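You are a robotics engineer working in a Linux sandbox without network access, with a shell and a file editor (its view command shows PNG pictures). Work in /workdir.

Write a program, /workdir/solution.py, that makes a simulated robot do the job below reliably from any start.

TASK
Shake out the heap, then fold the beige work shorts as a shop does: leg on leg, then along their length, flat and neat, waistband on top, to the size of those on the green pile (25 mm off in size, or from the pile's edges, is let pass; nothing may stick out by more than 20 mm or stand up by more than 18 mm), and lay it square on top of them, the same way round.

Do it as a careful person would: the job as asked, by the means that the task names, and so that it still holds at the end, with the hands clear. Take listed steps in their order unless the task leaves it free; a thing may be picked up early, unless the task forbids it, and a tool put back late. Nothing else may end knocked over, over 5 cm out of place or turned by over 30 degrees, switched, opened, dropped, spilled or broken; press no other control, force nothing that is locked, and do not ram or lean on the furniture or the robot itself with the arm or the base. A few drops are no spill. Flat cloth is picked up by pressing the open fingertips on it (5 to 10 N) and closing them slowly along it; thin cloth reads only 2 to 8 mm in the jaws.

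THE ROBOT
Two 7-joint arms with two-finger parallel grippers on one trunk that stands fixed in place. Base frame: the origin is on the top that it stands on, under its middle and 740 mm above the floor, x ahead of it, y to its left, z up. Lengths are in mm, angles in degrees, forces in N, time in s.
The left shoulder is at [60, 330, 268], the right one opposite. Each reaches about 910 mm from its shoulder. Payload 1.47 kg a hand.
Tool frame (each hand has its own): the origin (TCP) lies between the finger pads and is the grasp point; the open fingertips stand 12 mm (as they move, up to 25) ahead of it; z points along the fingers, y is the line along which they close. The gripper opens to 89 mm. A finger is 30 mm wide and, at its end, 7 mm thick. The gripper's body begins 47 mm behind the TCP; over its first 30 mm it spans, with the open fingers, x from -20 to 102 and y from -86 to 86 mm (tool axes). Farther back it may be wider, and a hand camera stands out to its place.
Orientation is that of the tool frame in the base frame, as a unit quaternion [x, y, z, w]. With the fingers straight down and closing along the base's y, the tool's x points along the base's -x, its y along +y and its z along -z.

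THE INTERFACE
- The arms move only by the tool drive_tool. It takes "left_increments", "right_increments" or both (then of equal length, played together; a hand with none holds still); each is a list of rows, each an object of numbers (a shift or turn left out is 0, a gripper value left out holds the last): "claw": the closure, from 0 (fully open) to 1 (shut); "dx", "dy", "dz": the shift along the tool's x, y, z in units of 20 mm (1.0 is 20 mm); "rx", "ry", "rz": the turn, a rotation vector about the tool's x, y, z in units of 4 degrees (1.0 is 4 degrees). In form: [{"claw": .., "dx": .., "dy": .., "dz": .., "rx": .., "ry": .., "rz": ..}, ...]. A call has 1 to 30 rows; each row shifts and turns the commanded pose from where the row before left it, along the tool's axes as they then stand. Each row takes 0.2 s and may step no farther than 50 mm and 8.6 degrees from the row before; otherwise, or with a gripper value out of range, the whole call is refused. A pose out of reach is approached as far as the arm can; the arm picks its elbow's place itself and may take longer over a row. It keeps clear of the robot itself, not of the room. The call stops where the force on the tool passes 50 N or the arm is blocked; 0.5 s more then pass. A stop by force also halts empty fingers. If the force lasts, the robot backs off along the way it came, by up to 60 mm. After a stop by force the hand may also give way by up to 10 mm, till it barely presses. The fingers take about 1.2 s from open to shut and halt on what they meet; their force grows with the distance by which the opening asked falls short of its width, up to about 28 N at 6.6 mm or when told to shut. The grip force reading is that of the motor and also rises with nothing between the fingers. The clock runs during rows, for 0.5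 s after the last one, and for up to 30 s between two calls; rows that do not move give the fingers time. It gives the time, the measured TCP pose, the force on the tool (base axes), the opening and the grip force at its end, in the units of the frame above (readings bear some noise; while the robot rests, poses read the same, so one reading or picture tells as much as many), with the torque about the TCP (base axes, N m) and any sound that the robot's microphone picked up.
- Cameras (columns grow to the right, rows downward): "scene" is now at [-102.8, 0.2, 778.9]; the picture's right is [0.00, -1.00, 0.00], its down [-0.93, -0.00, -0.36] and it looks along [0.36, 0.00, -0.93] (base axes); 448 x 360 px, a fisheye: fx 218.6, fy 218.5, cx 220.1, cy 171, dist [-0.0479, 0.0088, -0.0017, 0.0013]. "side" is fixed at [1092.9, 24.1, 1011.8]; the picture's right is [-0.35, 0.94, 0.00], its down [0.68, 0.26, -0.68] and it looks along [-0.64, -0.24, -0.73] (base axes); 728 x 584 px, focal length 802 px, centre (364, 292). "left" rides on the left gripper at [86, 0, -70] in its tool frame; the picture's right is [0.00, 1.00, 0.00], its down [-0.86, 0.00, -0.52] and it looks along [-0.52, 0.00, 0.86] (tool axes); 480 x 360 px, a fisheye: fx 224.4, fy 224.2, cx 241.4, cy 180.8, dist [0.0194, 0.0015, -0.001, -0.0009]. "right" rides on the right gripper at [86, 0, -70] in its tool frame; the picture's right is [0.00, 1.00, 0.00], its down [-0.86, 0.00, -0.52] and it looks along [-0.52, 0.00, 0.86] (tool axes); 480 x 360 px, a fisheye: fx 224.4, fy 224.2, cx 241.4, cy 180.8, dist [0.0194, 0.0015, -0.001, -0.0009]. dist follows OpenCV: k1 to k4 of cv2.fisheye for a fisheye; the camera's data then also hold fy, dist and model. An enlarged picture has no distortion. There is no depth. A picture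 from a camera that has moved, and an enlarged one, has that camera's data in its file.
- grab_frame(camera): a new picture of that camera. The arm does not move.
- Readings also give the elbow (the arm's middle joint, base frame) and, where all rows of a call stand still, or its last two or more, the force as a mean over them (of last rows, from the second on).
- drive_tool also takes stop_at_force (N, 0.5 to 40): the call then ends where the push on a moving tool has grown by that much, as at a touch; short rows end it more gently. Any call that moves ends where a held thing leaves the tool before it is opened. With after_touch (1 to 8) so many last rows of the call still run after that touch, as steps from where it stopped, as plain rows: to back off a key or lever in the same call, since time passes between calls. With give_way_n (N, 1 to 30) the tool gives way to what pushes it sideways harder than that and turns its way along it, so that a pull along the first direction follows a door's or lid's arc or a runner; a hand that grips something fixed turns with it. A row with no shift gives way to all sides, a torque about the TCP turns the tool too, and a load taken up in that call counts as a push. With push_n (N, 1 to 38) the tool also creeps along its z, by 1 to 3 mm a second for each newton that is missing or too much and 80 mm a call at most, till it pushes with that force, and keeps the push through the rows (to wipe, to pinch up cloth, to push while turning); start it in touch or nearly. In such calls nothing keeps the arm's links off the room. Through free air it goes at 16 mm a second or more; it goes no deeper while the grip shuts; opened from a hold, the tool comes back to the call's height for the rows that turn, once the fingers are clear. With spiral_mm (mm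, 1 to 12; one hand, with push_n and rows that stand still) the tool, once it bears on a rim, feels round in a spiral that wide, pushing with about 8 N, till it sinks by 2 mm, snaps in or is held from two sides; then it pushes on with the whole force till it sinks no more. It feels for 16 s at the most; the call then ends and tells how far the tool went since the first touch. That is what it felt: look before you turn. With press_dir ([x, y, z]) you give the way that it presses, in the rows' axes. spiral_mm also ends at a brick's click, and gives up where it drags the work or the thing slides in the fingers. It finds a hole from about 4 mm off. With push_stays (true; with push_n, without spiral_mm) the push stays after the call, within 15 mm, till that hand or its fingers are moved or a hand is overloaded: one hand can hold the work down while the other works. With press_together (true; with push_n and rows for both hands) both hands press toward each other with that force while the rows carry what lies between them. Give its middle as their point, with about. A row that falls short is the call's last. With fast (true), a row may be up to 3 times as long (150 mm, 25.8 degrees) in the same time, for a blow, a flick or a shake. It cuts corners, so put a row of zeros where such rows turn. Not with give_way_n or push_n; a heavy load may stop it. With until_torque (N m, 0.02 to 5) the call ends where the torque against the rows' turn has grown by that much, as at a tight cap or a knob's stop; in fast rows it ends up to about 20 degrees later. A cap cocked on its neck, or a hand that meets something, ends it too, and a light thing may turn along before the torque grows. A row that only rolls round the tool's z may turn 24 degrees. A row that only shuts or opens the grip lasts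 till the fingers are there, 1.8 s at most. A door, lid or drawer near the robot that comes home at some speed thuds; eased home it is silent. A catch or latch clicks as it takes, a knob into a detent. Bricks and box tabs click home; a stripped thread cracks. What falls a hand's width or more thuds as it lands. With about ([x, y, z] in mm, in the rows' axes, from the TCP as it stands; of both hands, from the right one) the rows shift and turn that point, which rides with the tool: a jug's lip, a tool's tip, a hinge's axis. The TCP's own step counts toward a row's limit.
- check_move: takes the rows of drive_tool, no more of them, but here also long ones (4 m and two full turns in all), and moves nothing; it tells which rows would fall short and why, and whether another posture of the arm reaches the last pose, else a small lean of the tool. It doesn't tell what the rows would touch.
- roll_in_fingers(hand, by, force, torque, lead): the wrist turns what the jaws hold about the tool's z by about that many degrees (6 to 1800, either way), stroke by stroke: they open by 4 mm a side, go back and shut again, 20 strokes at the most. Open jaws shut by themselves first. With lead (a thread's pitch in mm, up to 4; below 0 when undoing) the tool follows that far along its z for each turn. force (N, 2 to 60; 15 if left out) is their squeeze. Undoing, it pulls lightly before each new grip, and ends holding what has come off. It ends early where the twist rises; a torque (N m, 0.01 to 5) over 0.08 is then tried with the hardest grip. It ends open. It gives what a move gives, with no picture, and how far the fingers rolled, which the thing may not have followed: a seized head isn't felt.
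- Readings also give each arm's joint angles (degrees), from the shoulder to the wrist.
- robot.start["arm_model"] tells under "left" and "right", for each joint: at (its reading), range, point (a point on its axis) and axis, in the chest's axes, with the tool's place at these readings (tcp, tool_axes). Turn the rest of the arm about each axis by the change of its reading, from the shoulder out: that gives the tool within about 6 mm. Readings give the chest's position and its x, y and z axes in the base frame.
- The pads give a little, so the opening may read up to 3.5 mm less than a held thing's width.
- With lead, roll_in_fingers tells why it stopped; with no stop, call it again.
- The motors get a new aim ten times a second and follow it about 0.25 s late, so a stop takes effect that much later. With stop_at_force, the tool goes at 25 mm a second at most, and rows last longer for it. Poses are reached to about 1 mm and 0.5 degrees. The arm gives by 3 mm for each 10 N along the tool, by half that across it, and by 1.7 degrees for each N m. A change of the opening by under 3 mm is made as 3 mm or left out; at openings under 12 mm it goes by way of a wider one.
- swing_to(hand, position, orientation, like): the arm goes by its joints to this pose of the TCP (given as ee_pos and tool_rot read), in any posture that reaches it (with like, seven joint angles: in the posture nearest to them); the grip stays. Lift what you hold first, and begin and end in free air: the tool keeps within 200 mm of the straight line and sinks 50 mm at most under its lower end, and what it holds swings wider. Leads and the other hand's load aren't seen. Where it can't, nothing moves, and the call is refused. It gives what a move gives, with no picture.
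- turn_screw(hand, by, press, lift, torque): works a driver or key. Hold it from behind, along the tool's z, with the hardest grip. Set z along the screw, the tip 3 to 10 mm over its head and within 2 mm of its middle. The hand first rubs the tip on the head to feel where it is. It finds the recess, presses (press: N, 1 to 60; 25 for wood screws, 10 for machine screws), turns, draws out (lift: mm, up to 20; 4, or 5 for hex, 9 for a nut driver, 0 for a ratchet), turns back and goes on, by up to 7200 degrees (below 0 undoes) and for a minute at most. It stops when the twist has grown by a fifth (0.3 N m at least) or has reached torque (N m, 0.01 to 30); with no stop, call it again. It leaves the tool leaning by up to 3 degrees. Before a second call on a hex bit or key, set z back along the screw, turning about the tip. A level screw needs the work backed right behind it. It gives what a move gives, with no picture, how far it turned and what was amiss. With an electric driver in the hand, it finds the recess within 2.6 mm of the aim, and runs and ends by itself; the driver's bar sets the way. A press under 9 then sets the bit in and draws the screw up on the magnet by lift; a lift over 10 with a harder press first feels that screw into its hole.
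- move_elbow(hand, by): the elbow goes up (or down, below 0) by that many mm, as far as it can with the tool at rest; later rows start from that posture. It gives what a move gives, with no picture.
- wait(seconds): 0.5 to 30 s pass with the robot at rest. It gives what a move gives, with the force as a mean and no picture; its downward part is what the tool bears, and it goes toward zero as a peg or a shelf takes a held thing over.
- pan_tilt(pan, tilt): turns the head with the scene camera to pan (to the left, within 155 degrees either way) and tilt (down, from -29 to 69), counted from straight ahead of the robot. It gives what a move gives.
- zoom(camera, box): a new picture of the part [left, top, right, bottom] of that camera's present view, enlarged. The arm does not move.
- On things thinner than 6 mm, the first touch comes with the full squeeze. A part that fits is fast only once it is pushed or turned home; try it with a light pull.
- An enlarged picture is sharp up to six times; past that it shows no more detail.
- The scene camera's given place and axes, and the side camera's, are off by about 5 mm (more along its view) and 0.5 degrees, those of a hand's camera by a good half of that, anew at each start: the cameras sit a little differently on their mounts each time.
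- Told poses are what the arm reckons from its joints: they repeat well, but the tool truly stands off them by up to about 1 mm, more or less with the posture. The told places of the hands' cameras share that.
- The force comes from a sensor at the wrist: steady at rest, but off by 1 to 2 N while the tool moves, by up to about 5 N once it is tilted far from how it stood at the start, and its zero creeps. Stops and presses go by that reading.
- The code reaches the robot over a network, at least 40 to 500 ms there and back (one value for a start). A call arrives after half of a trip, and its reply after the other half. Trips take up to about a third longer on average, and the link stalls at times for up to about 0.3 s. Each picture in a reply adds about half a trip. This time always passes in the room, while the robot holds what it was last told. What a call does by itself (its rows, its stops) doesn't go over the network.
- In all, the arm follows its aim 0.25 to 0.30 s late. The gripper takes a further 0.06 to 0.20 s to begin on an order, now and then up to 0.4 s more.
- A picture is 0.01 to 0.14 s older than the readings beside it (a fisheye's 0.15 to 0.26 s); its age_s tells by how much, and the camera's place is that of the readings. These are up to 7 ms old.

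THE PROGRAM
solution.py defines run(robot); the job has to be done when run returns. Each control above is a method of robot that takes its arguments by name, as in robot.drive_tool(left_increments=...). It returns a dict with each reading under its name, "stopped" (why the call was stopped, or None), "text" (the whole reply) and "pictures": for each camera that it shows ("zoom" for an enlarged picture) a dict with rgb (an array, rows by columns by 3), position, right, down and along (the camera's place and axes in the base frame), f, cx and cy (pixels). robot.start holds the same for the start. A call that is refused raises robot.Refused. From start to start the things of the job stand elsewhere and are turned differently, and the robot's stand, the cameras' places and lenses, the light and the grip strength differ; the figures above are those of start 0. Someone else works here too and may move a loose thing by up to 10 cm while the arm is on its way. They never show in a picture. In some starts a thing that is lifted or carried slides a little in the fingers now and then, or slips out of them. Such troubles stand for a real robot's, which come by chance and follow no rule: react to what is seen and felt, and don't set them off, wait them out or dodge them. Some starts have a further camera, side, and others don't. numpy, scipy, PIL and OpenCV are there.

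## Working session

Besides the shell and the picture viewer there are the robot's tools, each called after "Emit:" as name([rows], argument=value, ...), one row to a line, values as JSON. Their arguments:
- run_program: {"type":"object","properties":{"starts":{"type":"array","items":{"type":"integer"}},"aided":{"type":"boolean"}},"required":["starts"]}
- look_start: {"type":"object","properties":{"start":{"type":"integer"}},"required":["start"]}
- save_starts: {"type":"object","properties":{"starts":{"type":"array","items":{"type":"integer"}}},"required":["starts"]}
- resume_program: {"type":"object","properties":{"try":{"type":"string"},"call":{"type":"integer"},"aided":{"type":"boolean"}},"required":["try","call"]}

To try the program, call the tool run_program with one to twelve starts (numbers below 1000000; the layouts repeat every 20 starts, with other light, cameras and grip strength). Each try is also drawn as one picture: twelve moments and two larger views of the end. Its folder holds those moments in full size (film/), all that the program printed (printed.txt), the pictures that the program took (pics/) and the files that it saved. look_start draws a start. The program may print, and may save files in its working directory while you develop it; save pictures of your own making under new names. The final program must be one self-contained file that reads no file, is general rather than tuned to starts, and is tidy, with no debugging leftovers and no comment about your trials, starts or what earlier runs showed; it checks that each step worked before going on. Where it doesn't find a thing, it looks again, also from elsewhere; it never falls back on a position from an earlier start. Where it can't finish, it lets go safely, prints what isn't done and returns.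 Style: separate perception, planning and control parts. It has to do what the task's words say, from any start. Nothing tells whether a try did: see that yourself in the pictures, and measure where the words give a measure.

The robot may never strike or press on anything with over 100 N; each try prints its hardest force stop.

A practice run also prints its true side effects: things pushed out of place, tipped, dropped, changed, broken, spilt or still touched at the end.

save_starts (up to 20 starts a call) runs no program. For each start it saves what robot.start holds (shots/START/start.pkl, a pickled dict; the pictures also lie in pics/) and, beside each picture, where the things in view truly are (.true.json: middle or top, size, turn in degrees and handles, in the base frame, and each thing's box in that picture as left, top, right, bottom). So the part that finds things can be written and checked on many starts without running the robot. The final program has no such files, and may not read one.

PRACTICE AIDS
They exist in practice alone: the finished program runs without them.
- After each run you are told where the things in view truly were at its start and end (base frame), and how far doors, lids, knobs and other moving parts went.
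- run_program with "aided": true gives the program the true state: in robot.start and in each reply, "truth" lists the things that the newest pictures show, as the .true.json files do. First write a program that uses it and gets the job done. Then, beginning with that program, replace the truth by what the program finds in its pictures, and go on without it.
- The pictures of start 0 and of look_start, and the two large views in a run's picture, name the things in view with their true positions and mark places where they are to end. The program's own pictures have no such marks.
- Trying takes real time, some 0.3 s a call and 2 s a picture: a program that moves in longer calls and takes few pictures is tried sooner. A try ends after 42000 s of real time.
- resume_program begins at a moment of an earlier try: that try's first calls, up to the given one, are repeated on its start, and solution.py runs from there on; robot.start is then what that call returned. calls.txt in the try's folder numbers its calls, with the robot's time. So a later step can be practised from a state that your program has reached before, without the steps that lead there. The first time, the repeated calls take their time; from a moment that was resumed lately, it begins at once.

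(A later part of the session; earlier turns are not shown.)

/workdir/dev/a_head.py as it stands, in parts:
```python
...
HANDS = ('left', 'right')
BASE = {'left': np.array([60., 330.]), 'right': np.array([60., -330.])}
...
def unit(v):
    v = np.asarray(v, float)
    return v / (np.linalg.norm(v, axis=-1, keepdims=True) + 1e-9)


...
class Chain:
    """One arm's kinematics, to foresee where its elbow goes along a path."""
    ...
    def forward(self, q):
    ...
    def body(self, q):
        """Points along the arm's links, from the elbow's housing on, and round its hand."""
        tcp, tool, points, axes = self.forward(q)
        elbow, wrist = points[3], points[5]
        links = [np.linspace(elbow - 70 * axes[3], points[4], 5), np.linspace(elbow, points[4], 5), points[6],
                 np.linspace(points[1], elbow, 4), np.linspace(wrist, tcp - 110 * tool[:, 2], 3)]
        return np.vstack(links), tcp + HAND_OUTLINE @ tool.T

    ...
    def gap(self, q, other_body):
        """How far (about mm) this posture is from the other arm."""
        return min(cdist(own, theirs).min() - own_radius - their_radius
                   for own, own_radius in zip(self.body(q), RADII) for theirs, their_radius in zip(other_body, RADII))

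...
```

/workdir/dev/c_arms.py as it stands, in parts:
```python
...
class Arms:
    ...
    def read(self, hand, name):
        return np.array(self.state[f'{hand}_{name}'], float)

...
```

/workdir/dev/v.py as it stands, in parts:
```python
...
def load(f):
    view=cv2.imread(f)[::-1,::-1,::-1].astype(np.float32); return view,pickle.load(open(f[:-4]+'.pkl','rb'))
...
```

```bash
cd /workdir; grep -hE '^(probe|SETBACK)' runs/018_start*/log.txt | awk '$1=="SETBACK" || $3>4' | cut -c1-330 | head -60
```

```text
probe left 217.4656148213065 62.49850450094104 clock: 13.9 left_ee_pos: [231.7, -12.6, 198.3] left_tool_rot: [0.994, -0.109, 0.0, 0.0] left_contact_force: [-0.1, -0.1, 0.1] left_moment: [0.01, 0.01, 0.0] left_width: 88.8 left_grasp_force: 0.1 left_joint angles: [17.2, -20.3, 43.2, 136.8, 16.0, 59.3, 37.7] left_elbow: [-13.0, 314
probe left 33.98420456829595 39.3380175932387 clock: 28.1 left_ee_pos: [226.9, -140.7, 171.4] left_tool_rot: [0.96, -0.28, 0.0, -0.004] left_contact_force: [-0.4, 0.2, -0.2] left_moment: [-0.05, -0.04, 0.0] left_width: 88.8 left_grasp_force: 0.1 left_joint angles: [22.2, 14.3, 51.5, 115.0, -13.6, 57.1, 47.9] left_elbow: [141.0, 
probe left 11.448548067886628 18.673719916642952 clock: 41.9 left_ee_pos: [386.8, 60.2, 226.7] left_tool_rot: [0.696, 0.714, -0.056, 0.051] left_contact_force: [1.3, 25.5, -0.1] left_moment: [-2.27, 0.11, 0.29] left_width: 88.8 left_grasp_force: 0.0 left_joint angles: [9.5, -13.4, 25.1, 131.2, 15.5, 57.2, 117.7] left_elbow: [35.
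probe left 20.668220404836692 232.01597058670933 clock: 44.9 left_ee_pos: [410.1, 308.5, 244.5] left_tool_rot: [0.717, 0.697, -0.01, 0.011] left_contact_force: [-0.1, -0.3, -0.2] left_moment: [0.04, 0.0, -0.01] left_width: 88.8 left_grasp_force: 0.0 left_joint angles: [-2.9, -24.0, 4.8, 137.5, 4.0, 66.4, 88.3] left_elbow: [-11.1
probe left 197.5481215866521 53.77871748294197 clock: 67.5 left_ee_pos: [242.8, 32.1, 187.8] left_tool_rot: [0.975, -0.221, -0.002, -0.001] left_contact_force: [-0.2, -0.2, 0.2] left_moment: [0.02, -0.01, -0.01] left_width: 88.8 left_grasp_force: 0.1 left_joint angles: [19.6, -25.6, 36.4, 143.8, 17.6, 58.7, 18.1] left_elbow: [-3
probe left 35.518007482326375 29.927259203153085 clock: 79.6 left_ee_pos: [270.2, -185.6, 208.3] left_tool_rot: [0.971, -0.238, -0.002, 0.0] left_contact_force: [-0.2, -0.1, -0.1] left_moment: [0.01, -0.02, -0.01] left_width: 88.8 left_grasp_force: 0.0 left_joint angles: [28.7, 23.9, 46.6, 97.2, -18.5, 67.2, 52.6] left_elbow: [1
probe left 43.9366304335833 -9.129853666351448 clock: 92.9 left_ee_pos: [499.1, 84.4, 323.8] left_tool_rot: [0.992, 0.036, -0.003, 0.124] left_contact_force: [-0.9, 0.3, -1.9] left_moment: [0.04, -0.1, 0.05] left_width: 88.8 left_grasp_force: 0.0 left_joint angles: [8.4, -0.7, 15.0, 104.2, 13.9, 71.1, 23.7] left_elbow: [105.1, 3
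probe left 9.154515751909418 200.23278988465796 clock: 96.3 left_ee_pos: [497.8, 314.1, 332.1] left_tool_rot: [0.999, 0.0, 0.001, 0.054] left_contact_force: [-0.2, 0.0, 0.0] left_moment: [-0.01, -0.02, -0.01] left_width: 88.8 left_grasp_force: 0.0 left_joint angles: [-2.5, -8.1, 1.2, 108.9, 6.5, 79.3, -2.5] left_elbow: [71.1, 32
probe left 167.9564503110948 61.34988839955409 clock: 121.7 left_ee_pos: [235.4, -62.1, 198.8] left_tool_rot: [0.899, -0.438, -0.002, 0.002] left_contact_force: [-0.2, -0.1, 0.1] left_moment: [0.01, -0.03, -0.01] left_width: 88.8 left_grasp_force: 0.0 left_joint angles: [16.6, -8.5, 47.6, 128.2, 7.8, 57.8, 7.7] left_elbow: [41.1
probe left 11.035259322319014 17.923516429490334 clock: 137.6 left_ee_pos: [277.1, -102.3, 191.1] left_tool_rot: [0.981, 0.192, -0.001, -0.001] left_contact_force: [-0.1, -0.3, -0.2] left_moment: [0.03, 0.0, -0.01] left_width: 88.8 left_grasp_force: 0.1 left_joint angles: [29.9, 5.8, 34.4, 117.4, -3.8, 57.9, 88.2] left_elbow: [1
probe left 17.215983773128855 16.599170275711273 clock: 154.5 left_ee_pos: [532.2, 17.3, 328.8] left_tool_rot: [0.695, 0.717, -0.034, 0.035] left_contact_force: [1.5, 24.5, 0.7] left_moment: [-2.24, 0.13, 0.16] left_width: 88.8 left_grasp_force: 0.0 left_joint angles: [52.0, 16.4, -25.0, 82.0, 11.9, 80.4, 118.1] left_elbow: [157
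probe left 19.59042312382201 219.74285064213836 clock: 157.4 left_ee_pos: [546.0, 256.1, 339.7] left_tool_rot: [0.716, 0.698, -0.001, 0.001] left_contact_force: [-0.6, -0.2, -0.2] left_moment: [0.02, -0.07, -0.01] left_width: 88.8 left_grasp_force: 0.0 left_joint angles: [39.8, 2.9, -32.2, 95.7, 1.8, 81.8, 95.9] left_elbow: [124
probe left 5.553450315532982 22.842383507576756 clock: 168.4 left_ee_pos: [442.8, 82.6, 185.2] left_tool_rot: [0.697, 0.708, -0.081, 0.077] left_contact_force: [2.0, 10.9, -1.7] left_moment: [-0.95, 0.23, 0.23] left_width: 88.8 left_grasp_force: 0.0 left_joint angles: [49.3, -3.9, -20.6, 130.5, 13.5, 47.9, 111.0] left_elbow: [92
probe left 7.719535205162595 269.39918451841567 clock: 171.3 left_ee_pos: [473.2, 342.1, 191.1] left_tool_rot: [0.708, 0.7, -0.068, 0.07] left_contact_force: [-0.2, -0.3, 0.0] left_moment: [0.03, -0.04, 0.01] left_width: 88.8 left_grasp_force: 0.1 left_joint angles: [36.1, -9.9, -41.7, 131.7, 5.5, 56.7, 81.2] left_elbow: [70.8, 
probe left 181.08898062427798 66.12030519992689 clock: 182.3 left_ee_pos: [242.3, -50.1, 179.9] left_tool_rot: [1.0, 0.0, -0.001, 0.0] left_contact_force: [-0.2, -0.1, 0.0] left_moment: [0.01, -0.02, 0.0] left_width: 88.8 left_grasp_force: 0.1 left_joint angles: [46.5, -6.0, 17.5, 131.7, 2.3, 54.2, 62.5] left_elbow: [62.0, 304.9
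probe left 12.787121637556027 8.653254482611274 clock: 212.1 left_ee_pos: [466.6, -23.0, 322.5] left_tool_rot: [0.986, 0.013, 0.002, 0.167] left_contact_force: [1.2, 21.0, 1.1] left_moment: [-0.99, -0.07, 0.23] left_width: 88.0 left_grasp_force: 0.1 left_joint angles: [50.4, 2.0, -15.6, 103.4, 17.7, 64.1, 30.0] left_elbow: [110.
probe left 14.567203220874974 172.74530463379142 clock: 215.7 left_ee_pos: [491.0, 222.4, 326.5] left_tool_rot: [0.989, -0.012, -0.002, 0.147] left_contact_force: [-0.3, 0.0, 0.4] left_moment: [0.02, -0.04, 0.01] left_width: 88.8 left_grasp_force: 0.0 left_joint angles: [41.4, -10.6, -32.7, 112.3, 11.4, 74.7, 4.8] left_elbow: [7
probe left 12.064866639168512 21.270280851281356 clock: 225.8 left_ee_pos: [421.9, 23.6, 277.7] left_tool_rot: [0.694, 0.716, -0.059, 0.057] left_contact_force: [4.0, 21.3, 0.0] left_moment: [-1.93, 0.35, 0.53] left_width: 88.8 left_grasp_force: 0.1 left_joint angles: [34.8, -5.1, 2.1, 116.1, 8.7, 63.6, 125.1] left_elbow: [80.2,
probe left 17.47609962540334 241.37177130071348 clock: 228.7 left_ee_pos: [449.3, 270.8, 291.7] left_tool_rot: [0.718, 0.695, -0.027, 0.03] left_contact_force: [-0.3, -0.1, 0.4] left_moment: [0.02, -0.03, -0.02] left_width: 88.8 left_grasp_force: 0.0 left_joint angles: [24.3, -17.9, -15.9, 124.2, -0.3, 72.0, 97.4] left_elbow: [2
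probe left 271.8828714420489 59.030631139598455 clock: 15.4 left_ee_pos: [222.5, 41.1, 206.7] left_tool_rot: [1.0, -0.005, 0.0, 0.0] left_contact_force: [0.2, 0.3, 0.2] left_moment: [-0.05, 0.03, 0.0] left_width: 88.8 left_grasp_force: 0.1 left_joint angles: [37.9, -27.7, 20.8, 145.1, 10.9, 61.5, 50.6] left_elbow: [-25.0, 372.2,
probe left 26.604143869838353 3.717177343109018 clock: 50.4 left_ee_pos: [481.1, 72.3, 192.6] left_tool_rot: [0.988, 0.014, -0.002, 0.155] left_contact_force: [-0.8, 45.6, -0.8] left_moment: [-2.89, 0.19, -0.38] left_width: 82.8 left_grasp_force: 0.1 left_joint angles: [39.3, 1.7, -13.7, 123.9, 22.1, 48.6, 13.5] left_elbow: [114
probe left 33.292284277431165 144.87209741839956 clock: 54.4 left_ee_pos: [453.9, 290.7, 215.6] left_tool_rot: [0.996, -0.013, 0.001, 0.085] left_contact_force: [0.2, 0.2, -0.2] left_moment: [-0.04, 0.01, -0.01] left_width: 88.8 left_grasp_force: 0.1 left_joint angles: [30.1, -15.1, -27.6, 133.7, 3.3, 59.4, 0.0] left_elbow: [45.
probe left 85.11106521321311 -2.44305406241072 clock: 192.7 left_ee_pos: [330.9, 129.0, 197.6] left_tool_rot: [0.714, -0.684, 0.095, 0.113] left_contact_force: [-1.1, -0.6, -0.2] left_moment: [0.05, -0.1, 0.05] left_width: 88.8 left_grasp_force: 0.0 left_joint angles: [33.1, -30.2, -4.8, 152.8, 16.7, 51.1, -68.5] left_elbow: [-2
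probe left 9.51797032241932 133.13649409440032 clock: 195.4 left_ee_pos: [333.2, 316.5, 208.4] left_tool_rot: [0.707, -0.706, 0.035, 0.029] left_contact_force: [0.2, 0.3, 0.5] left_moment: [-0.06, 0.01, 0.01] left_width: 88.8 left_grasp_force: 0.0 left_joint angles: [16.8, -41.8, -16.0, 154.7, -5.9, 65.2, -82.8] left_elbow: [-87
probe left 235.00849820898665 55.86155321156926 clock: 225.3 left_ee_pos: [234.4, 4.6, 206.6] left_tool_rot: [0.999, -0.048, -0.003, 0.001] left_contact_force: [0.2, 0.1, 0.7] left_moment: [-0.02, 0.02, 0.0] left_width: 88.8 left_grasp_force: 0.0 left_joint angles: [40.9, -19.1, 19.3, 138.8, 7.6, 59.5, 49.9] left_elbow: [12.2, 3
probe left 41.21897127619428 12.122861965064416 clock: 257.9 left_ee_pos: [373.7, 144.1, 308.1] left_tool_rot: [0.998, 0.039, -0.014, 0.051] left_contact_force: [0.4, 3.2, -1.8] left_moment: [-0.16, 0.04, 0.11] left_width: 88.8 left_grasp_force: 0.0 left_joint angles: [14.8, -24.1, 10.0, 127.3, 10.4, 75.5, 26.0] left_elbow: [-12
probe left 9.484304209147153 167.39875897738534 clock: 261.8 left_ee_pos: [397.1, 373.5, 320.4] left_tool_rot: [1.0, -0.006, 0.002, -0.013] left_contact_force: [0.2, 0.0, 0.5] left_moment: [-0.01, 0.02, 0.01] left_width: 88.8 left_grasp_force: 0.0 left_joint angles: [4.6, -27.9, -8.5, 127.8, -5.6, 79.6, -2.6] left_elbow: [-30.0,
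probe left 24.68494199277942 -11.572185654723448 clock: 271.1 left_ee_pos: [336.3, 20.9, 238.1] left_tool_rot: [0.976, 0.019, -0.001, 0.218] left_contact_force: [0.0, 2.5, -0.4] left_moment: [-0.09, 0.08, -0.05] left_width: 88.8 left_grasp_force: 0.1 left_joint angles: [23.4, -23.0, 15.8, 142.7, 34.9, 48.0, 20.0] left_elbow: [-8
probe left 8.168215978285678 216.20835342373047 clock: 274.2 left_ee_pos: [335.3, 267.9, 248.5] left_tool_rot: [0.99, 0.0, 0.001, 0.144] left_contact_force: [0.5, 0.7, 0.2] left_moment: [-0.1, 0.07, -0.02] left_width: 88.8 left_grasp_force: 0.1 left_joint angles: [8.0, -40.8, -6.7, 149.7, 12.9, 70.4, -1.4] left_elbow: [-89.9, 35
probe left 271.65707499110107 58.58404652156025 clock: 13.7 left_ee_pos: [222.7, 40.8, 205.4] left_tool_rot: [1.0, -0.006, -0.001, -0.001] left_contact_force: [0.0, 0.3, 0.3] left_moment: [-0.05, 0.0, 0.0] left_width: 88.8 left_grasp_force: 0.0 left_joint angles: [37.8, -27.5, 20.8, 145.1, 10.8, 61.4, 50.6] left_elbow: [-23.9, 3
probe left 26.59283318468485 4.952227674209979 clock: 43.6 left_ee_pos: [481.6, 72.2, 193.4] left_tool_rot: [0.988, 0.018, -0.002, 0.151] left_contact_force: [0.3, 44.7, -0.3] left_moment: [-2.86, 0.35, -0.17] left_width: 82.8 left_grasp_force: 0.1 left_joint angles: [39.8, 1.8, -14.0, 123.7, 21.5, 48.7, 14.4] left_elbow: [114.0
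probe left 30.285687910291763 148.3866980207554 clock: 46.2 left_ee_pos: [456.2, 293.5, 214.4] left_tool_rot: [0.996, -0.017, 0.003, 0.088] left_contact_force: [0.1, -0.2, 0.2] left_moment: [0.03, 0.01, 0.0] left_width: 88.8 left_grasp_force: 0.0 left_joint angles: [29.8, -14.8, -28.0, 133.6, 3.8, 59.0, -1.3] left_elbow: [46.0, 
probe left 84.08073796632728 0.221750204152368 clock: 160.0 left_ee_pos: [331.3, 127.9, 196.1] left_tool_rot: [0.712, -0.687, 0.093, 0.111] left_contact_force: [-0.8, -0.8, 0.3] left_moment: [0.13, -0.06, 0.05] left_width: 88.8 left_grasp_force: 0.1 left_joint angles: [24.2, -29.5, 4.0, 152.2, 21.9, 52.4, -72.9] left_elbow: [-31
probe left 8.376446203912291 133.02048194374007 clock: 162.4 left_ee_pos: [331.9, 315.9, 207.4] left_tool_rot: [0.708, -0.705, 0.035, 0.029] left_contact_force: [0.5, -0.1, 0.1] left_moment: [0.01, 0.08, -0.01] left_width: 88.8 left_grasp_force: 0.0 left_joint angles: [9.0, -40.8, -9.0, 155.0, -0.7, 64.9, -87.2] left_elbow: [-88
probe left 232.58465614137214 53.66405543089181 clock: 187.9 left_ee_pos: [234.2, 2.2, 207.3] left_tool_rot: [0.999, -0.051, -0.001, 0.0] left_contact_force: [0.3, 0.1, 0.6] left_moment: [-0.03, 0.04, -0.01] left_width: 88.8 left_grasp_force: 0.0 left_joint angles: [18.7, -23.1, 39.8, 137.8, 16.6, 61.4, 42.3] left_elbow: [-24.0,
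probe left 41.16398279870901 12.252810938343018 clock: 216.3 left_ee_pos: [374.6, 143.9, 309.2] left_tool_rot: [0.998, 0.037, -0.012, 0.044] left_contact_force: [0.8, 0.8, 1.3] left_moment: [-0.08, 0.13, -0.01] left_width: 88.8 left_grasp_force: 0.0 left_joint angles: [2.2, -25.2, 20.5, 126.5, 14.2, 76.9, 22.1] left_elbow: [-21.
probe left 4.479441114968758 167.2854977671366 clock: 219.7 left_ee_pos: [394.7, 372.9, 315.8] left_tool_rot: [1.0, -0.003, 0.002, -0.004] left_contact_force: [0.7, -0.5, 0.2] left_moment: [0.06, 0.09, 0.0] left_width: 88.8 left_grasp_force: 0.1 left_joint angles: [-6.7, -27.9, -0.2, 128.9, -0.6, 78.7, -7.1] left_elbow: [-30.0, 
probe left 24.66795821484075 -11.271573124381177 clock: 227.2 left_ee_pos: [338.3, 20.3, 241.2] left_tool_rot: [0.976, 0.017, 0.003, 0.215] left_contact_force: [0.9, 1.9, 0.9] left_moment: [0.01, 0.1, -0.01] left_width: 88.8 left_grasp_force: 0.0 left_joint angles: [12.9, -24.3, 25.2, 141.6, 38.9, 50.6, 16.9] left_elbow: [-21.1,
probe left 5.480310823636415 216.00064639984808 clock: 229.8 left_ee_pos: [335.5, 268.5, 245.7] left_tool_rot: [0.989, -0.001, 0.001, 0.15] left_contact_force: [0.7, 0.0, 0.6] left_moment: [0.01, 0.1, -0.02] left_width: 88.8 left_grasp_force: 0.1 left_joint angles: [-0.1, -40.2, -0.6, 149.7, 17.8, 71.4, -6.5] left_elbow: [-88.9,
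probe left 165.46138889207535 46.530319924361095 clock: 14.6 left_ee_pos: [224.8, 31.6, 199.3] left_tool_rot: [0.991, -0.131, -0.002, 0.0] left_contact_force: [-0.1, 0.2, -0.1] left_moment: [-0.02, -0.01, 0.01] left_width: 88.8 left_grasp_force: 0.2 left_joint angles: [42.7, -24.4, 17.0, 144.5, 8.3, 59.3, 38.9] left_elbow: [-6.0
probe left 170.90064667633328 45.95466488249613 clock: 78.0 left_ee_pos: [245.9, 4.4, 186.9] left_tool_rot: [0.888, -0.46, -0.001, 0.0] left_contact_force: [0.0, 0.4, -0.3] left_moment: [-0.06, 0.0, 0.01] left_width: 88.8 left_grasp_force: 0.0 left_joint angles: [18.7, -19.9, 39.4, 139.5, 14.8, 57.2, -6.6] left_elbow: [-9.0, 317
probe left 21.803471027869666 7.446763250768726 clock: 112.3 left_ee_pos: [504.3, 124.9, 239.2] left_tool_rot: [0.995, 0.011, -0.001, 0.103] left_contact_force: [-0.2, 36.1, 0.9] left_moment: [-2.21, 0.1, -0.51] left_width: 86.0 left_grasp_force: 0.0 left_joint angles: [5.7, 0.2, 14.5, 116.3, 12.7, 59.9, 15.4] left_elbow: [110.1
probe left 25.66358659365859 137.7512237467642 clock: 116.1 left_ee_pos: [468.8, 353.6, 255.7] left_tool_rot: [0.999, -0.011, 0.001, 0.047] left_contact_force: [-0.1, 0.0, -0.2] left_moment: [-0.01, -0.02, 0.01] left_width: 88.8 left_grasp_force: 0.0 left_joint angles: [-5.5, -12.1, -0.6, 125.2, 5.7, 67.5, -9.5] left_elbow: [50.
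probe left 136.94163159557573 81.77095749255179 clock: 137.0 left_ee_pos: [245.3, -93.3, 207.5] left_tool_rot: [0.991, 0.134, 0.002, 0.0] left_contact_force: [0.0, 0.2, -0.1] left_moment: [-0.04, 0.0, 0.01] left_width: 88.8 left_grasp_force: 0.1 left_joint angles: [12.8, -0.4, 53.5, 120.8, 0.2, 59.4, 81.6] left_elbow: [79.1, 282
probe left 74.77716282473783 10.41466770972086 clock: 173.5 left_ee_pos: [516.2, 131.3, 242.0] left_tool_rot: [0.739, -0.662, 0.088, 0.091] left_contact_force: [0.0, 0.6, 0.2] left_moment: [-0.08, 0.0, 0.01] left_width: 88.8 left_grasp_force: 0.1 left_joint angles: [8.8, 1.0, 9.3, 115.5, 15.7, 59.4, -73.2] left_elbow: [114.9, 31
probe left 6.579291541664515 144.32472478896747 clock: 176.7 left_ee_pos: [538.1, 331.6, 245.4] left_tool_rot: [-0.703, 0.71, -0.029, -0.027] left_contact_force: [-0.1, 0.3, -0.1] left_moment: [-0.04, -0.01, 0.0] left_width: 88.8 left_grasp_force: 0.0 left_joint angles: [-1.3, 0.9, -0.9, 113.1, 5.0, 66.1, -94.9] left_elbow: [116
probe left 133.6495117489856 40.51626956221864 clock: 205.1 left_ee_pos: [231.0, 10.3, 189.0] left_tool_rot: [0.986, -0.168, -0.001, 0.002] left_contact_force: [-0.2, 0.4, -0.2] left_moment: [-0.05, -0.02, 0.0] left_width: 88.8 left_grasp_force: 0.0 left_joint angles: [19.5, -23.6, 39.7, 141.4, 17.7, 58.4, 28.0] left_elbow: [-26
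probe left 22.45250089506233 7.074261499601704 clock: 237.3 left_ee_pos: [443.2, 53.6, 215.3] left_tool_rot: [0.995, 0.006, 0.002, 0.098] left_contact_force: [-4.5, 43.9, -0.5] left_moment: [-3.01, -0.16, -0.7] left_width: 85.1 left_grasp_force: 0.0 left_joint angles: [11.7, -3.2, 20.1, 124.4, 13.1, 53.1, 25.2] left_elbow: [89.0
probe left 31.84959937106215 131.92119438098257 clock: 240.5 left_ee_pos: [401.1, 281.4, 241.4] left_tool_rot: [1.0, -0.004, 0.001, 0.021] left_contact_force: [-0.2, 0.4, -0.3] left_moment: [-0.06, -0.02, 0.03] left_width: 88.8 left_grasp_force: 0.1 left_joint angles: [2.4, -25.2, 3.8, 139.1, 4.3, 65.9, 3.6] left_elbow: [-18.0, 
probe left 25.089808387151443 5.484736112260144 clock: 249.1 left_ee_pos: [400.5, 41.6, 296.7] left_tool_rot: [0.994, 0.038, 0.0, 0.101] left_contact_force: [4.4, 45.5, -0.3] left_moment: [-3.38, 0.19, 1.14] left_width: 88.8 left_grasp_force: 0.2 left_joint angles: [12.5, -13.1, 21.3, 120.5, 15.5, 65.6, 32.3] left_elbow: [37.1, 
probe left 33.51173769054862 126.85045438797431 clock: 252.9 left_ee_pos: [425.9, 265.4, 316.4] left_tool_rot: [0.999, -0.035, -0.001, 0.014] left_contact_force: [-0.1, 0.5, -0.3] left_moment: [-0.07, 0.0, 0.01] left_width: 88.8 left_grasp_force: 0.1 left_joint angles: [3.7, -21.1, 4.4, 123.4, 3.3, 77.7, 3.1] left_elbow: [3.2, 3
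```

```bash
cd /workdir; cat > tmp/k7.py <<'E'
exec(open('/workdir/dev/mock.py').read())
import glob
ch={h:Chain(h,S) for h in HANDS}
print(ch['left'].points,ch['left'].axes, ch['left'].tcp)
def segs(h,q):
    tcp,tool,p,a=ch[h].forward(q); z=tool[:,2]; base=np.r_[BASE[h],0]
    L=lambda u,v:np.linspace(u,v,12)
    mid=p[1]+unit(a[2])*np.sign(a[2]@(p[3]-p[1]))*273
    return dict(base=L(base,p[1]),sh=L(p[1]-60*a[1],p[1]+60*a[1]),up=L(p[1],mid),el=L(p[3]-60*a[3],p[3]+60*a[3]),fore=L(p[3],p[5]),wr=L(p[5]-50*a[5],p[5]+50*a[5]),fl=L(tcp-250*z,tcp-110*z),hand=L(tcp-110*z,tcp),cam=L(tcp+tool@[86,0,-70],tcp+tool@[115,0,-70]))
for f in sorted(glob.glob('/workdir/runs/018_start*/cal.pkl')):
    for ql,qr,short,text in pickle.load(open(f,'rb'))[:]:
        A,B=segs('left',ql),segs('right',qr); D=sorted((round(cdist(A[a],B[b]).min()),a+'-'+b) for a in A for b in B)
        g=ch['left'].gap(ql,ch['right'].body(qr))
        if g<100: print(round(short),round(g),ch['left'].forward(ql)[0],ch['right'].forward(qr)[0],D[:4])
E
python3 tmp/k7.py | sort -n -r | head -64
```

```text
272 59 [223.  41. 206.] [521. -61. 195.] [(126, 'fl-fore'), (146, 'wr-el'), (163, 'wr-fore'), (168, 'fl-el')]
272 59 [222.  41. 207.] [522. -62. 195.] [(127, 'fl-fore'), (146, 'wr-el'), (164, 'wr-fore'), (168, 'fl-el')]
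235 56 [235.   5. 207.] [549.  10. 202.] [(105, 'fl-fore'), (137, 'wr-el'), (146, 'fl-el'), (169, 'wr-fore')]
233 54 [235.   2. 208.] [549.  10. 202.] [(102, 'fl-fore'), (122, 'wr-el'), (144, 'fl-el'), (158, 'wr-fore')]
217 62 [232. -13. 198.] [582. -88. 189.] [(107, 'wr-el'), (115, 'fl-el'), (115, 'fl-fore'), (143, 'fore-el')]
198 54 [242.  32. 188.] [561.  88. 202.] [(107, 'fl-fore'), (133, 'wr-el'), (137, 'fl-el'), (167, 'wr-fore')]
181 66 [242. -50. 179.] [611. -26. 228.] [(81, 'fl-el'), (98, 'fl-fore'), (108, 'wr-el'), (129, 'fore-el')]
171 46 [246.   5. 187.] [615.  86. 193.] [(110, 'fl-fore'), (112, 'fl-el'), (128, 'wr-el'), (156, 'fore-el')]
168 61 [235. -62. 199.] [ 581. -139.  182.] [(95, 'wr-el'), (101, 'fl-fore'), (102, 'fl-el'), (129, 'fore-el')]
165 47 [225.  32. 199.] [596. 116. 214.] [(118, 'fl-fore'), (123, 'fl-el'), (151, 'hand-el'), (156, 'wr-el')]
137 82 [245. -93. 207.] [ 615. -274.  208.] [(72, 'fl-el'), (111, 'wr-el'), (119, 'fl-fore'), (127, 'fore-el')]
134 41 [231.  10. 189.] [636. 127. 197.] [(106, 'fl-el'), (114, 'fl-fore'), (134, 'wr-el'), (144, 'hand-el')]
85 -2 [331. 129. 198.] [339. -35. 197.] [(2, 'cam-cam'), (101, 'cam-hand'), (101, 'hand-cam'), (107, 'cam-fl')]
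84 0 [331. 128. 196.] [340. -35. 198.] [(3, 'cam-cam'), (98, 'cam-hand'), (100, 'hand-cam'), (105, 'cam-fl')]
75 10 [516. 131. 242.] [546. -34. 241.] [(19, 'cam-cam'), (95, 'cam-hand'), (98, 'hand-cam'), (101, 'cam-fl')]
44 -9 [499.  85. 324.] [510. -49. 324.] [(134, 'hand-hand'), (178, 'cam-cam'), (183, 'fl-hand'), (183, 'hand-fl')]
41 12 [375. 144. 309.] [403.  21. 310.] [(125, 'wr-wr'), (126, 'hand-hand'), (143, 'cam-cam'), (144, 'fl-fl')]
41 12 [374. 144. 308.] [403.  23. 310.] [(124, 'hand-hand'), (136, 'wr-wr'), (142, 'cam-cam'), (145, 'fl-hand')]
36 30 [ 270. -185.  208.] [562.  29. 204.] [(74, 'fl-fore'), (83, 'fl-el'), (105, 'wr-fore'), (135, 'fore-fore')]
34 39 [ 227. -140.  172.] [632.  75. 192.] [(69, 'fl-el'), (112, 'fl-fore'), (138, 'wr-el'), (139, 'fore-el')]
27 5 [481.  72. 193.] [467. -39. 193.] [(112, 'hand-hand'), (162, 'cam-cam'), (167, 'hand-cam'), (170, 'fl-hand')]
27 4 [481.  72. 193.] [467. -40. 192.] [(113, 'hand-hand'), (162, 'cam-cam'), (167, 'hand-cam'), (171, 'fl-hand')]
25 6 [401.  41. 297.] [428. -61. 294.] [(106, 'hand-hand'), (140, 'cam-cam'), (146, 'hand-fl'), (147, 'cam-hand')]
25 -12 [337.  21. 238.] [341. -84. 239.] [(105, 'hand-hand'), (171, 'cam-cam'), (171, 'cam-hand'), (176, 'hand-cam')]
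25 -11 [339.  20. 241.] [342. -84. 239.] [(104, 'hand-hand'), (169, 'cam-cam'), (172, 'cam-hand'), (174, 'hand-cam')]
22 7 [505. 125. 240.] [480.  22. 241.] [(107, 'hand-hand'), (134, 'wr-wr'), (139, 'cam-cam'), (146, 'hand-cam')]
22 7 [443.  53. 215.] [416. -50. 216.] [(107, 'hand-hand'), (140, 'cam-cam'), (146, 'fl-hand'), (146, 'hand-cam')]
17 17 [532.  17. 329.] [553. -76. 331.] [(95, 'hand-hand'), (95, 'wr-wr'), (116, 'fl-hand'), (116, 'hand-fl')]
13 9 [467. -23. 323.] [ 496. -107.  321.] [(88, 'hand-hand'), (133, 'cam-cam'), (137, 'cam-hand'), (150, 'hand-fl')]
12 21 [422.  23. 277.] [454. -57. 279.] [(87, 'hand-hand'), (119, 'fl-hand'), (120, 'hand-fl'), (121, 'fl-fl')]
11 19 [387.  61. 227.] [412. -23. 226.] [(87, 'hand-hand'), (117, 'hand-fl'), (118, 'fl-hand'), (119, 'fl-fl')]
11 18 [ 277. -102.  192.] [581. 137. 205.] [(67, 'fl-fore'), (86, 'fl-el'), (115, 'wr-fore'), (123, 'wr-el')]
6 23 [443.  82. 185.] [473.  13. 186.] [(76, 'hand-hand'), (120, 'fl-hand'), (120, 'hand-fl'), (123, 'fl-fl')]
4 34 [ 204. -230.  188.] [ 529. -214.  196.] [(105, 'fl-fore'), (149, 'fl-el'), (149, 'wr-fore'), (159, 'wr-el')]
3 37 [ 216. -229.  173.] [ 633. -156.  225.] [(95, 'fl-el'), (115, 'fl-fore'), (119, 'fl-up'), (135, 'fore-el')]
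3 -14 [ 238. -230.  152.] [ 592. -171.  183.] [(73, 'fore-el'), (76, 'wr-el'), (77, 'wr-fore'), (85, 'fore-fore')]
2 53 [341.  65. 243.] [334.   4. 241.] [(62, 'hand-hand'), (138, 'hand-fl'), (140, 'fl-hand'), (153, 'fl-fl')]
2 51 [ 226. -230.  182.] [ 565. -128.  211.] [(101, 'fl-fore'), (125, 'wr-fore'), (130, 'fl-el'), (148, 'fore-fore')]
2 46 [437.  41. 281.] [430. -20. 278.] [(62, 'hand-hand'), (134, 'hand-fl'), (135, 'fl-hand'), (146, 'fl-fl')]
2 46 [ 202. -229.  209.] [ 546. -187.  209.] [(91, 'fl-fore'), (117, 'fl-el'), (127, 'wr-fore'), (138, 'wr-el')]
2 44 [ 223. -230.  175.] [ 634. -276.  197.] [(88, 'fl-el'), (107, 'fl-fore'), (117, 'fore-el'), (117, 'wr-el')]
2 37 [ 206. -230.  186.] [ 529. -215.  196.] [(93, 'fl-fore'), (133, 'wr-fore'), (138, 'wr-el'), (144, 'fore-fore')]
2 35 [441.   4. 253.] [428. -58. 252.] [(64, 'hand-hand'), (127, 'hand-fl'), (128, 'fl-hand'), (135, 'fl-fl')]
2 34 [433. -22. 240.] [440. -81. 240.] [(60, 'hand-hand'), (126, 'fl-hand'), (127, 'hand-fl'), (134, 'fl-fl')]
2 32 [397. 105. 306.] [377.  44. 305.] [(64, 'hand-hand'), (126, 'fl-hand'), (126, 'hand-fl'), (132, 'fl-fl')]
2 21 [468.  16. 280.] [476. -46. 278.] [(62, 'hand-hand'), (116, 'hand-fl'), (117, 'fl-hand'), (121, 'fl-fl')]
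2 18 [ 245. -229.  179.] [ 551. -268.  209.] [(79, 'fl-fore'), (99, 'wr-el'), (115, 'wr-fore'), (116, 'fore-fore')]
2 17 [ 247. -230.  163.] [617. -64. 171.] [(74, 'fl-fore'), (79, 'fl-el'), (89, 'wr-el'), (92, 'fore-el')]
2 16 [ 249. -229.  163.] [616. -65. 171.] [(74, 'fl-fore'), (80, 'fl-el'), (88, 'wr-el'), (93, 'fore-el')]
2 -14 [ 238. -230.  151.] [ 592. -172.  183.] [(75, 'fore-el'), (77, 'wr-el'), (78, 'wr-fore'), (86, 'fore-fore')]
1 55 [ 226. -230.  184.] [ 564. -127.  211.] [(102, 'fl-fore'), (128, 'fl-el'), (134, 'wr-fore'), (149, 'wr-el')]
1 53 [456.   5. 287.] [490. -56. 287.] [(71, 'hand-hand'), (141, 'fl-hand'), (141, 'hand-fl'), (153, 'fl-fl')]
1 53 [ 265. -230.  162.] [ 539. -268.  173.] [(97, 'fl-fore'), (144, 'wr-fore'), (153, 'fore-fore'), (162, 'cam-hand')]
1 51 [340.  64. 241.] [334.   4. 241.] [(60, 'hand-hand'), (137, 'fl-hand'), (137, 'hand-fl'), (151, 'fl-fl')]
1 49 [456.   3. 288.] [490. -56. 287.] [(67, 'hand-hand'), (137, 'hand-fl'), (138, 'fl-hand'), (149, 'fl-fl')]
1 44 [ 266. -229.  199.] [ 560. -207.  209.] [(80, 'fl-fore'), (136, 'wr-fore'), (140, 'wr-el'), (141, 'fore-fore')]
1 35 [433. -21. 240.] [439. -81. 240.] [(61, 'hand-hand'), (127, 'fl-hand'), (128, 'hand-fl'), (135, 'fl-fl')]
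1 35 [409. -30. 282.] [381. -90. 281.] [(66, 'hand-hand'), (128, 'hand-fl'), (129, 'fl-hand'), (135, 'fl-fl')]
1 31 [397. 104. 305.] [377.  44. 306.] [(64, 'hand-hand'), (125, 'fl-hand'), (125, 'hand-fl'), (131, 'fl-fl')]
1 24 [331. -26. 253.] [339. -88. 252.] [(62, 'hand-hand'), (119, 'fl-hand'), (119, 'hand-fl'), (124, 'fl-fl')]
1 23 [ 276. -201.  157.] [522.  47. 202.] [(82, 'fl-fore'), (93, 'wr-fore'), (116, 'fore-fore'), (117, 'fl-el')]
1 20 [ 276. -202.  158.] [521.  48. 202.] [(80, 'fl-fore'), (90, 'wr-fore'), (114, 'fore-fore'), (115, 'fl-el')]
1 1 [494.  -6. 220.] [454. -68. 220.] [(74, 'hand-hand'), (111, 'cam-cam'), (114, 'hand-cam'), (135, 'fl-hand')]
[[ 60. 330. 268.]
```

```bash
cd /workdir; cat > tmp/k8.py <<'E'
exec(open('/workdir/tmp/k7.py').read().split("for f in sorted")[0].replace("print(ch['left'].points,ch['left'].axes, ch['left'].tcp)",""))
np.set_printoptions(precision=1)
for h in HANDS:
    t,R,p,a=ch[h].forward(np.zeros(7)); print(h,'\n',np.c_[p,a],t)
np.set_printoptions(precision=0)
for f in sorted(glob.glob('/workdir/runs/018_start*/cal.pkl'))[:2]:
    for ql,qr,short,text in pickle.load(open(f,'rb'))[:]:
        L,R=ch['left'].forward(ql),ch['right'].forward(qr)
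        if L[0][0]<300 and L[0][1]<100: print(round(short),'L',L[0],'el',L[2][3],'wr',L[2][5],'R',R[0],'el',R[2][3],'wr',R[2][5],qr)
print(pickle.load(open('/workdir/runs/018_start0/cal.pkl','rb'))[0][3])
E
python3 tmp/k8.py
```

```text
left 
 [[  60.1  329.9  268.     0.     0.    -1. ]
 [  60.1  329.9  268.     0.     1.     0. ]
 [  60.1  330.   561.    -0.     0.    -1. ]
 [ 112.6  329.9  561.    -0.     1.    -0. ]
 [  35.1  329.9  903.5    0.     0.    -1. ]
 [  35.1  329.9  903.5   -0.     1.     0. ]
 [ -40.9  329.9 1000.6    0.     0.    -1. ]] [ -40.9  329.9 1150.4]
right 
 [[  60.1 -330.1  268.     0.     0.     1. ]
 [  60.1 -330.1  268.    -0.     1.     0. ]
 [  60.1 -330.1  561.    -0.     0.     1. ]
 [ 112.6 -330.1  561.1   -0.     1.     0. ]
 [  35.1 -330.1  903.6   -0.    -0.     1. ]
 [  35.1 -330.1  903.6   -0.     1.     0. ]
 [ -40.9 -330.1 1000.6   -0.    -0.     1. ]] [ -41.  -330.1 1150.4]
217 L [232. -13. 198.] el [-13. 315. 556.] wr [183.  46. 445.] R [582. -88. 189.] el [ 160. -139.  473.] wr [506. -88. 436.] [-105.  -42.  111.   92.   40.   74.    0.]
34 L [ 227. -140.  172.] el [141. 253. 544.] wr [214. -67. 419.] R [632.  75. 192.] el [ 287. -235.  436.] wr [550.  -3. 424.] [ 16.  47.  34.  63. -27.  68.  48.]
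198 L [242.  32. 188.] el [-34. 330. 551.] wr [188.  84. 435.] R [561.  88. 202.] el [ 191. -124.  439.] wr [491.  57. 449.] [-113.  -48.  132.   64.   34.   81.   24.]
36 L [ 270. -185.  208.] el [175. 224. 521.] wr [ 258. -111.  455.] R [562.  29. 204.] el [ 276. -287.  468.] wr [517. -32. 451.] [  0.  41.  53.  78. -33.  76.  54.]
168 L [235. -62. 199.] el [ 41. 295. 563.] wr [198.   4. 445.] R [ 581. -139.  182.] el [ 161. -165.  494.] wr [ 504. -136.  429.] [-107.  -36.  114.   99.   35.   69.   -2.]
11 L [ 277. -102.  192.] el [108. 268. 555.] wr [247. -33. 438.] R [581. 137. 205.] el [ 270. -208.  440.] wr [506.  52. 437.] [ 24.  46.  32.  62. -25.  69.  53.]
181 L [242. -50. 179.] el [ 62. 305. 565.] wr [208.  17. 426.] R [611. -26. 228.] el [ 204. -160.  465.] wr [536. -44. 474.] [-120.  -42.  130.   71.   31.   80.   13.]
1 L [ 266. -229.  199.] el [143. 173. 507.] wr [ 246. -157.  447.] R [ 560. -207.  209.] el [ 157. -306.  549.] wr [ 486. -225.  456.] [ 14.   9.   0. 109.  -0.  62.  14.]
272 L [222.  41. 207.] el [-25. 372. 550.] wr [175. 100. 454.] R [522. -62. 195.] el [  97. -101.  455.] wr [445. -58. 442.] [-86. -50.  94. 102.  51.  80.  -3.]
1 L [ 276. -202.  158.] el [157. 190. 512.] wr [ 257. -130.  405.] R [521.  48. 202.] el [ 246. -275.  494.] wr [476. -13. 449.] [  6.  33.  45.  86. -24.  71.  54.]
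0 L [ 245. -230.  177.] el [160. 178. 504.] wr [ 233. -155.  424.] R [ 551. -267.  209.] el [ 136. -219.  534.] wr [ 477. -253.  456.] [-102.  -23.  101.  112.   25.   66.  -11.]
2 L [ 249. -229.  163.] el [161. 176. 502.] wr [ 236. -154.  409.] R [616. -65. 171.] el [ 239. -246.  491.] wr [549. -98. 418.] [25. 31.  1. 83. -0. 66. 26.]
3 L [ 238. -230.  152.] el [162. 175. 501.] wr [ 228. -154.  399.] R [ 592. -171.  183.] el [ 171. -171.  494.] wr [ 516. -163.  430.] [-110.  -36.  114.   99.   35.   69.   -6.]
2 L [ 206. -230.  186.] el [147. 185. 513.] wr [ 199. -153.  432.] R [ 529. -215.  196.] el [ 126. -284.  555.] wr [ 454. -226.  443.] [ 68.   8. -56. 117.   7.  59.   8.]
235 L [235.   5. 207.] el [ 12. 349. 561.] wr [193.  68. 454.] R [549.  10. 202.] el [ 152. -141.  479.] wr [476.  -9. 449.] [-104.  -39.  122.   85.   33.   75.   15.]
1 L [ 226. -230.  184.] el [152. 181. 509.] wr [ 216. -155.  431.] R [ 564. -127.  211.] el [ 189. -313.  536.] wr [ 497. -163.  458.] [ -3.  16.  28. 101.  -8.  65.  28.]
clock: 13.9
left_ee_pos: [231.7, -12.6, 198.3]
left_tool_rot: [0.994, -0.109, 0.0, 0.0]
left_contact_force: [-0.1, -0.1, 0.1]
left_moment: [0.01, 0.01, 0.0]
left_width: 88.8
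left_grasp_force: 0.1
left_joint angles: [17.2, -20.3, 43.2, 136.8, 16.0, 59.3, 37.7]
left_elbow: [-13.0, 314.9, 555.9]
left hand out of reach, approached as far as the arm can: row 8 (row 8: the arm would meet the other arm; 
```

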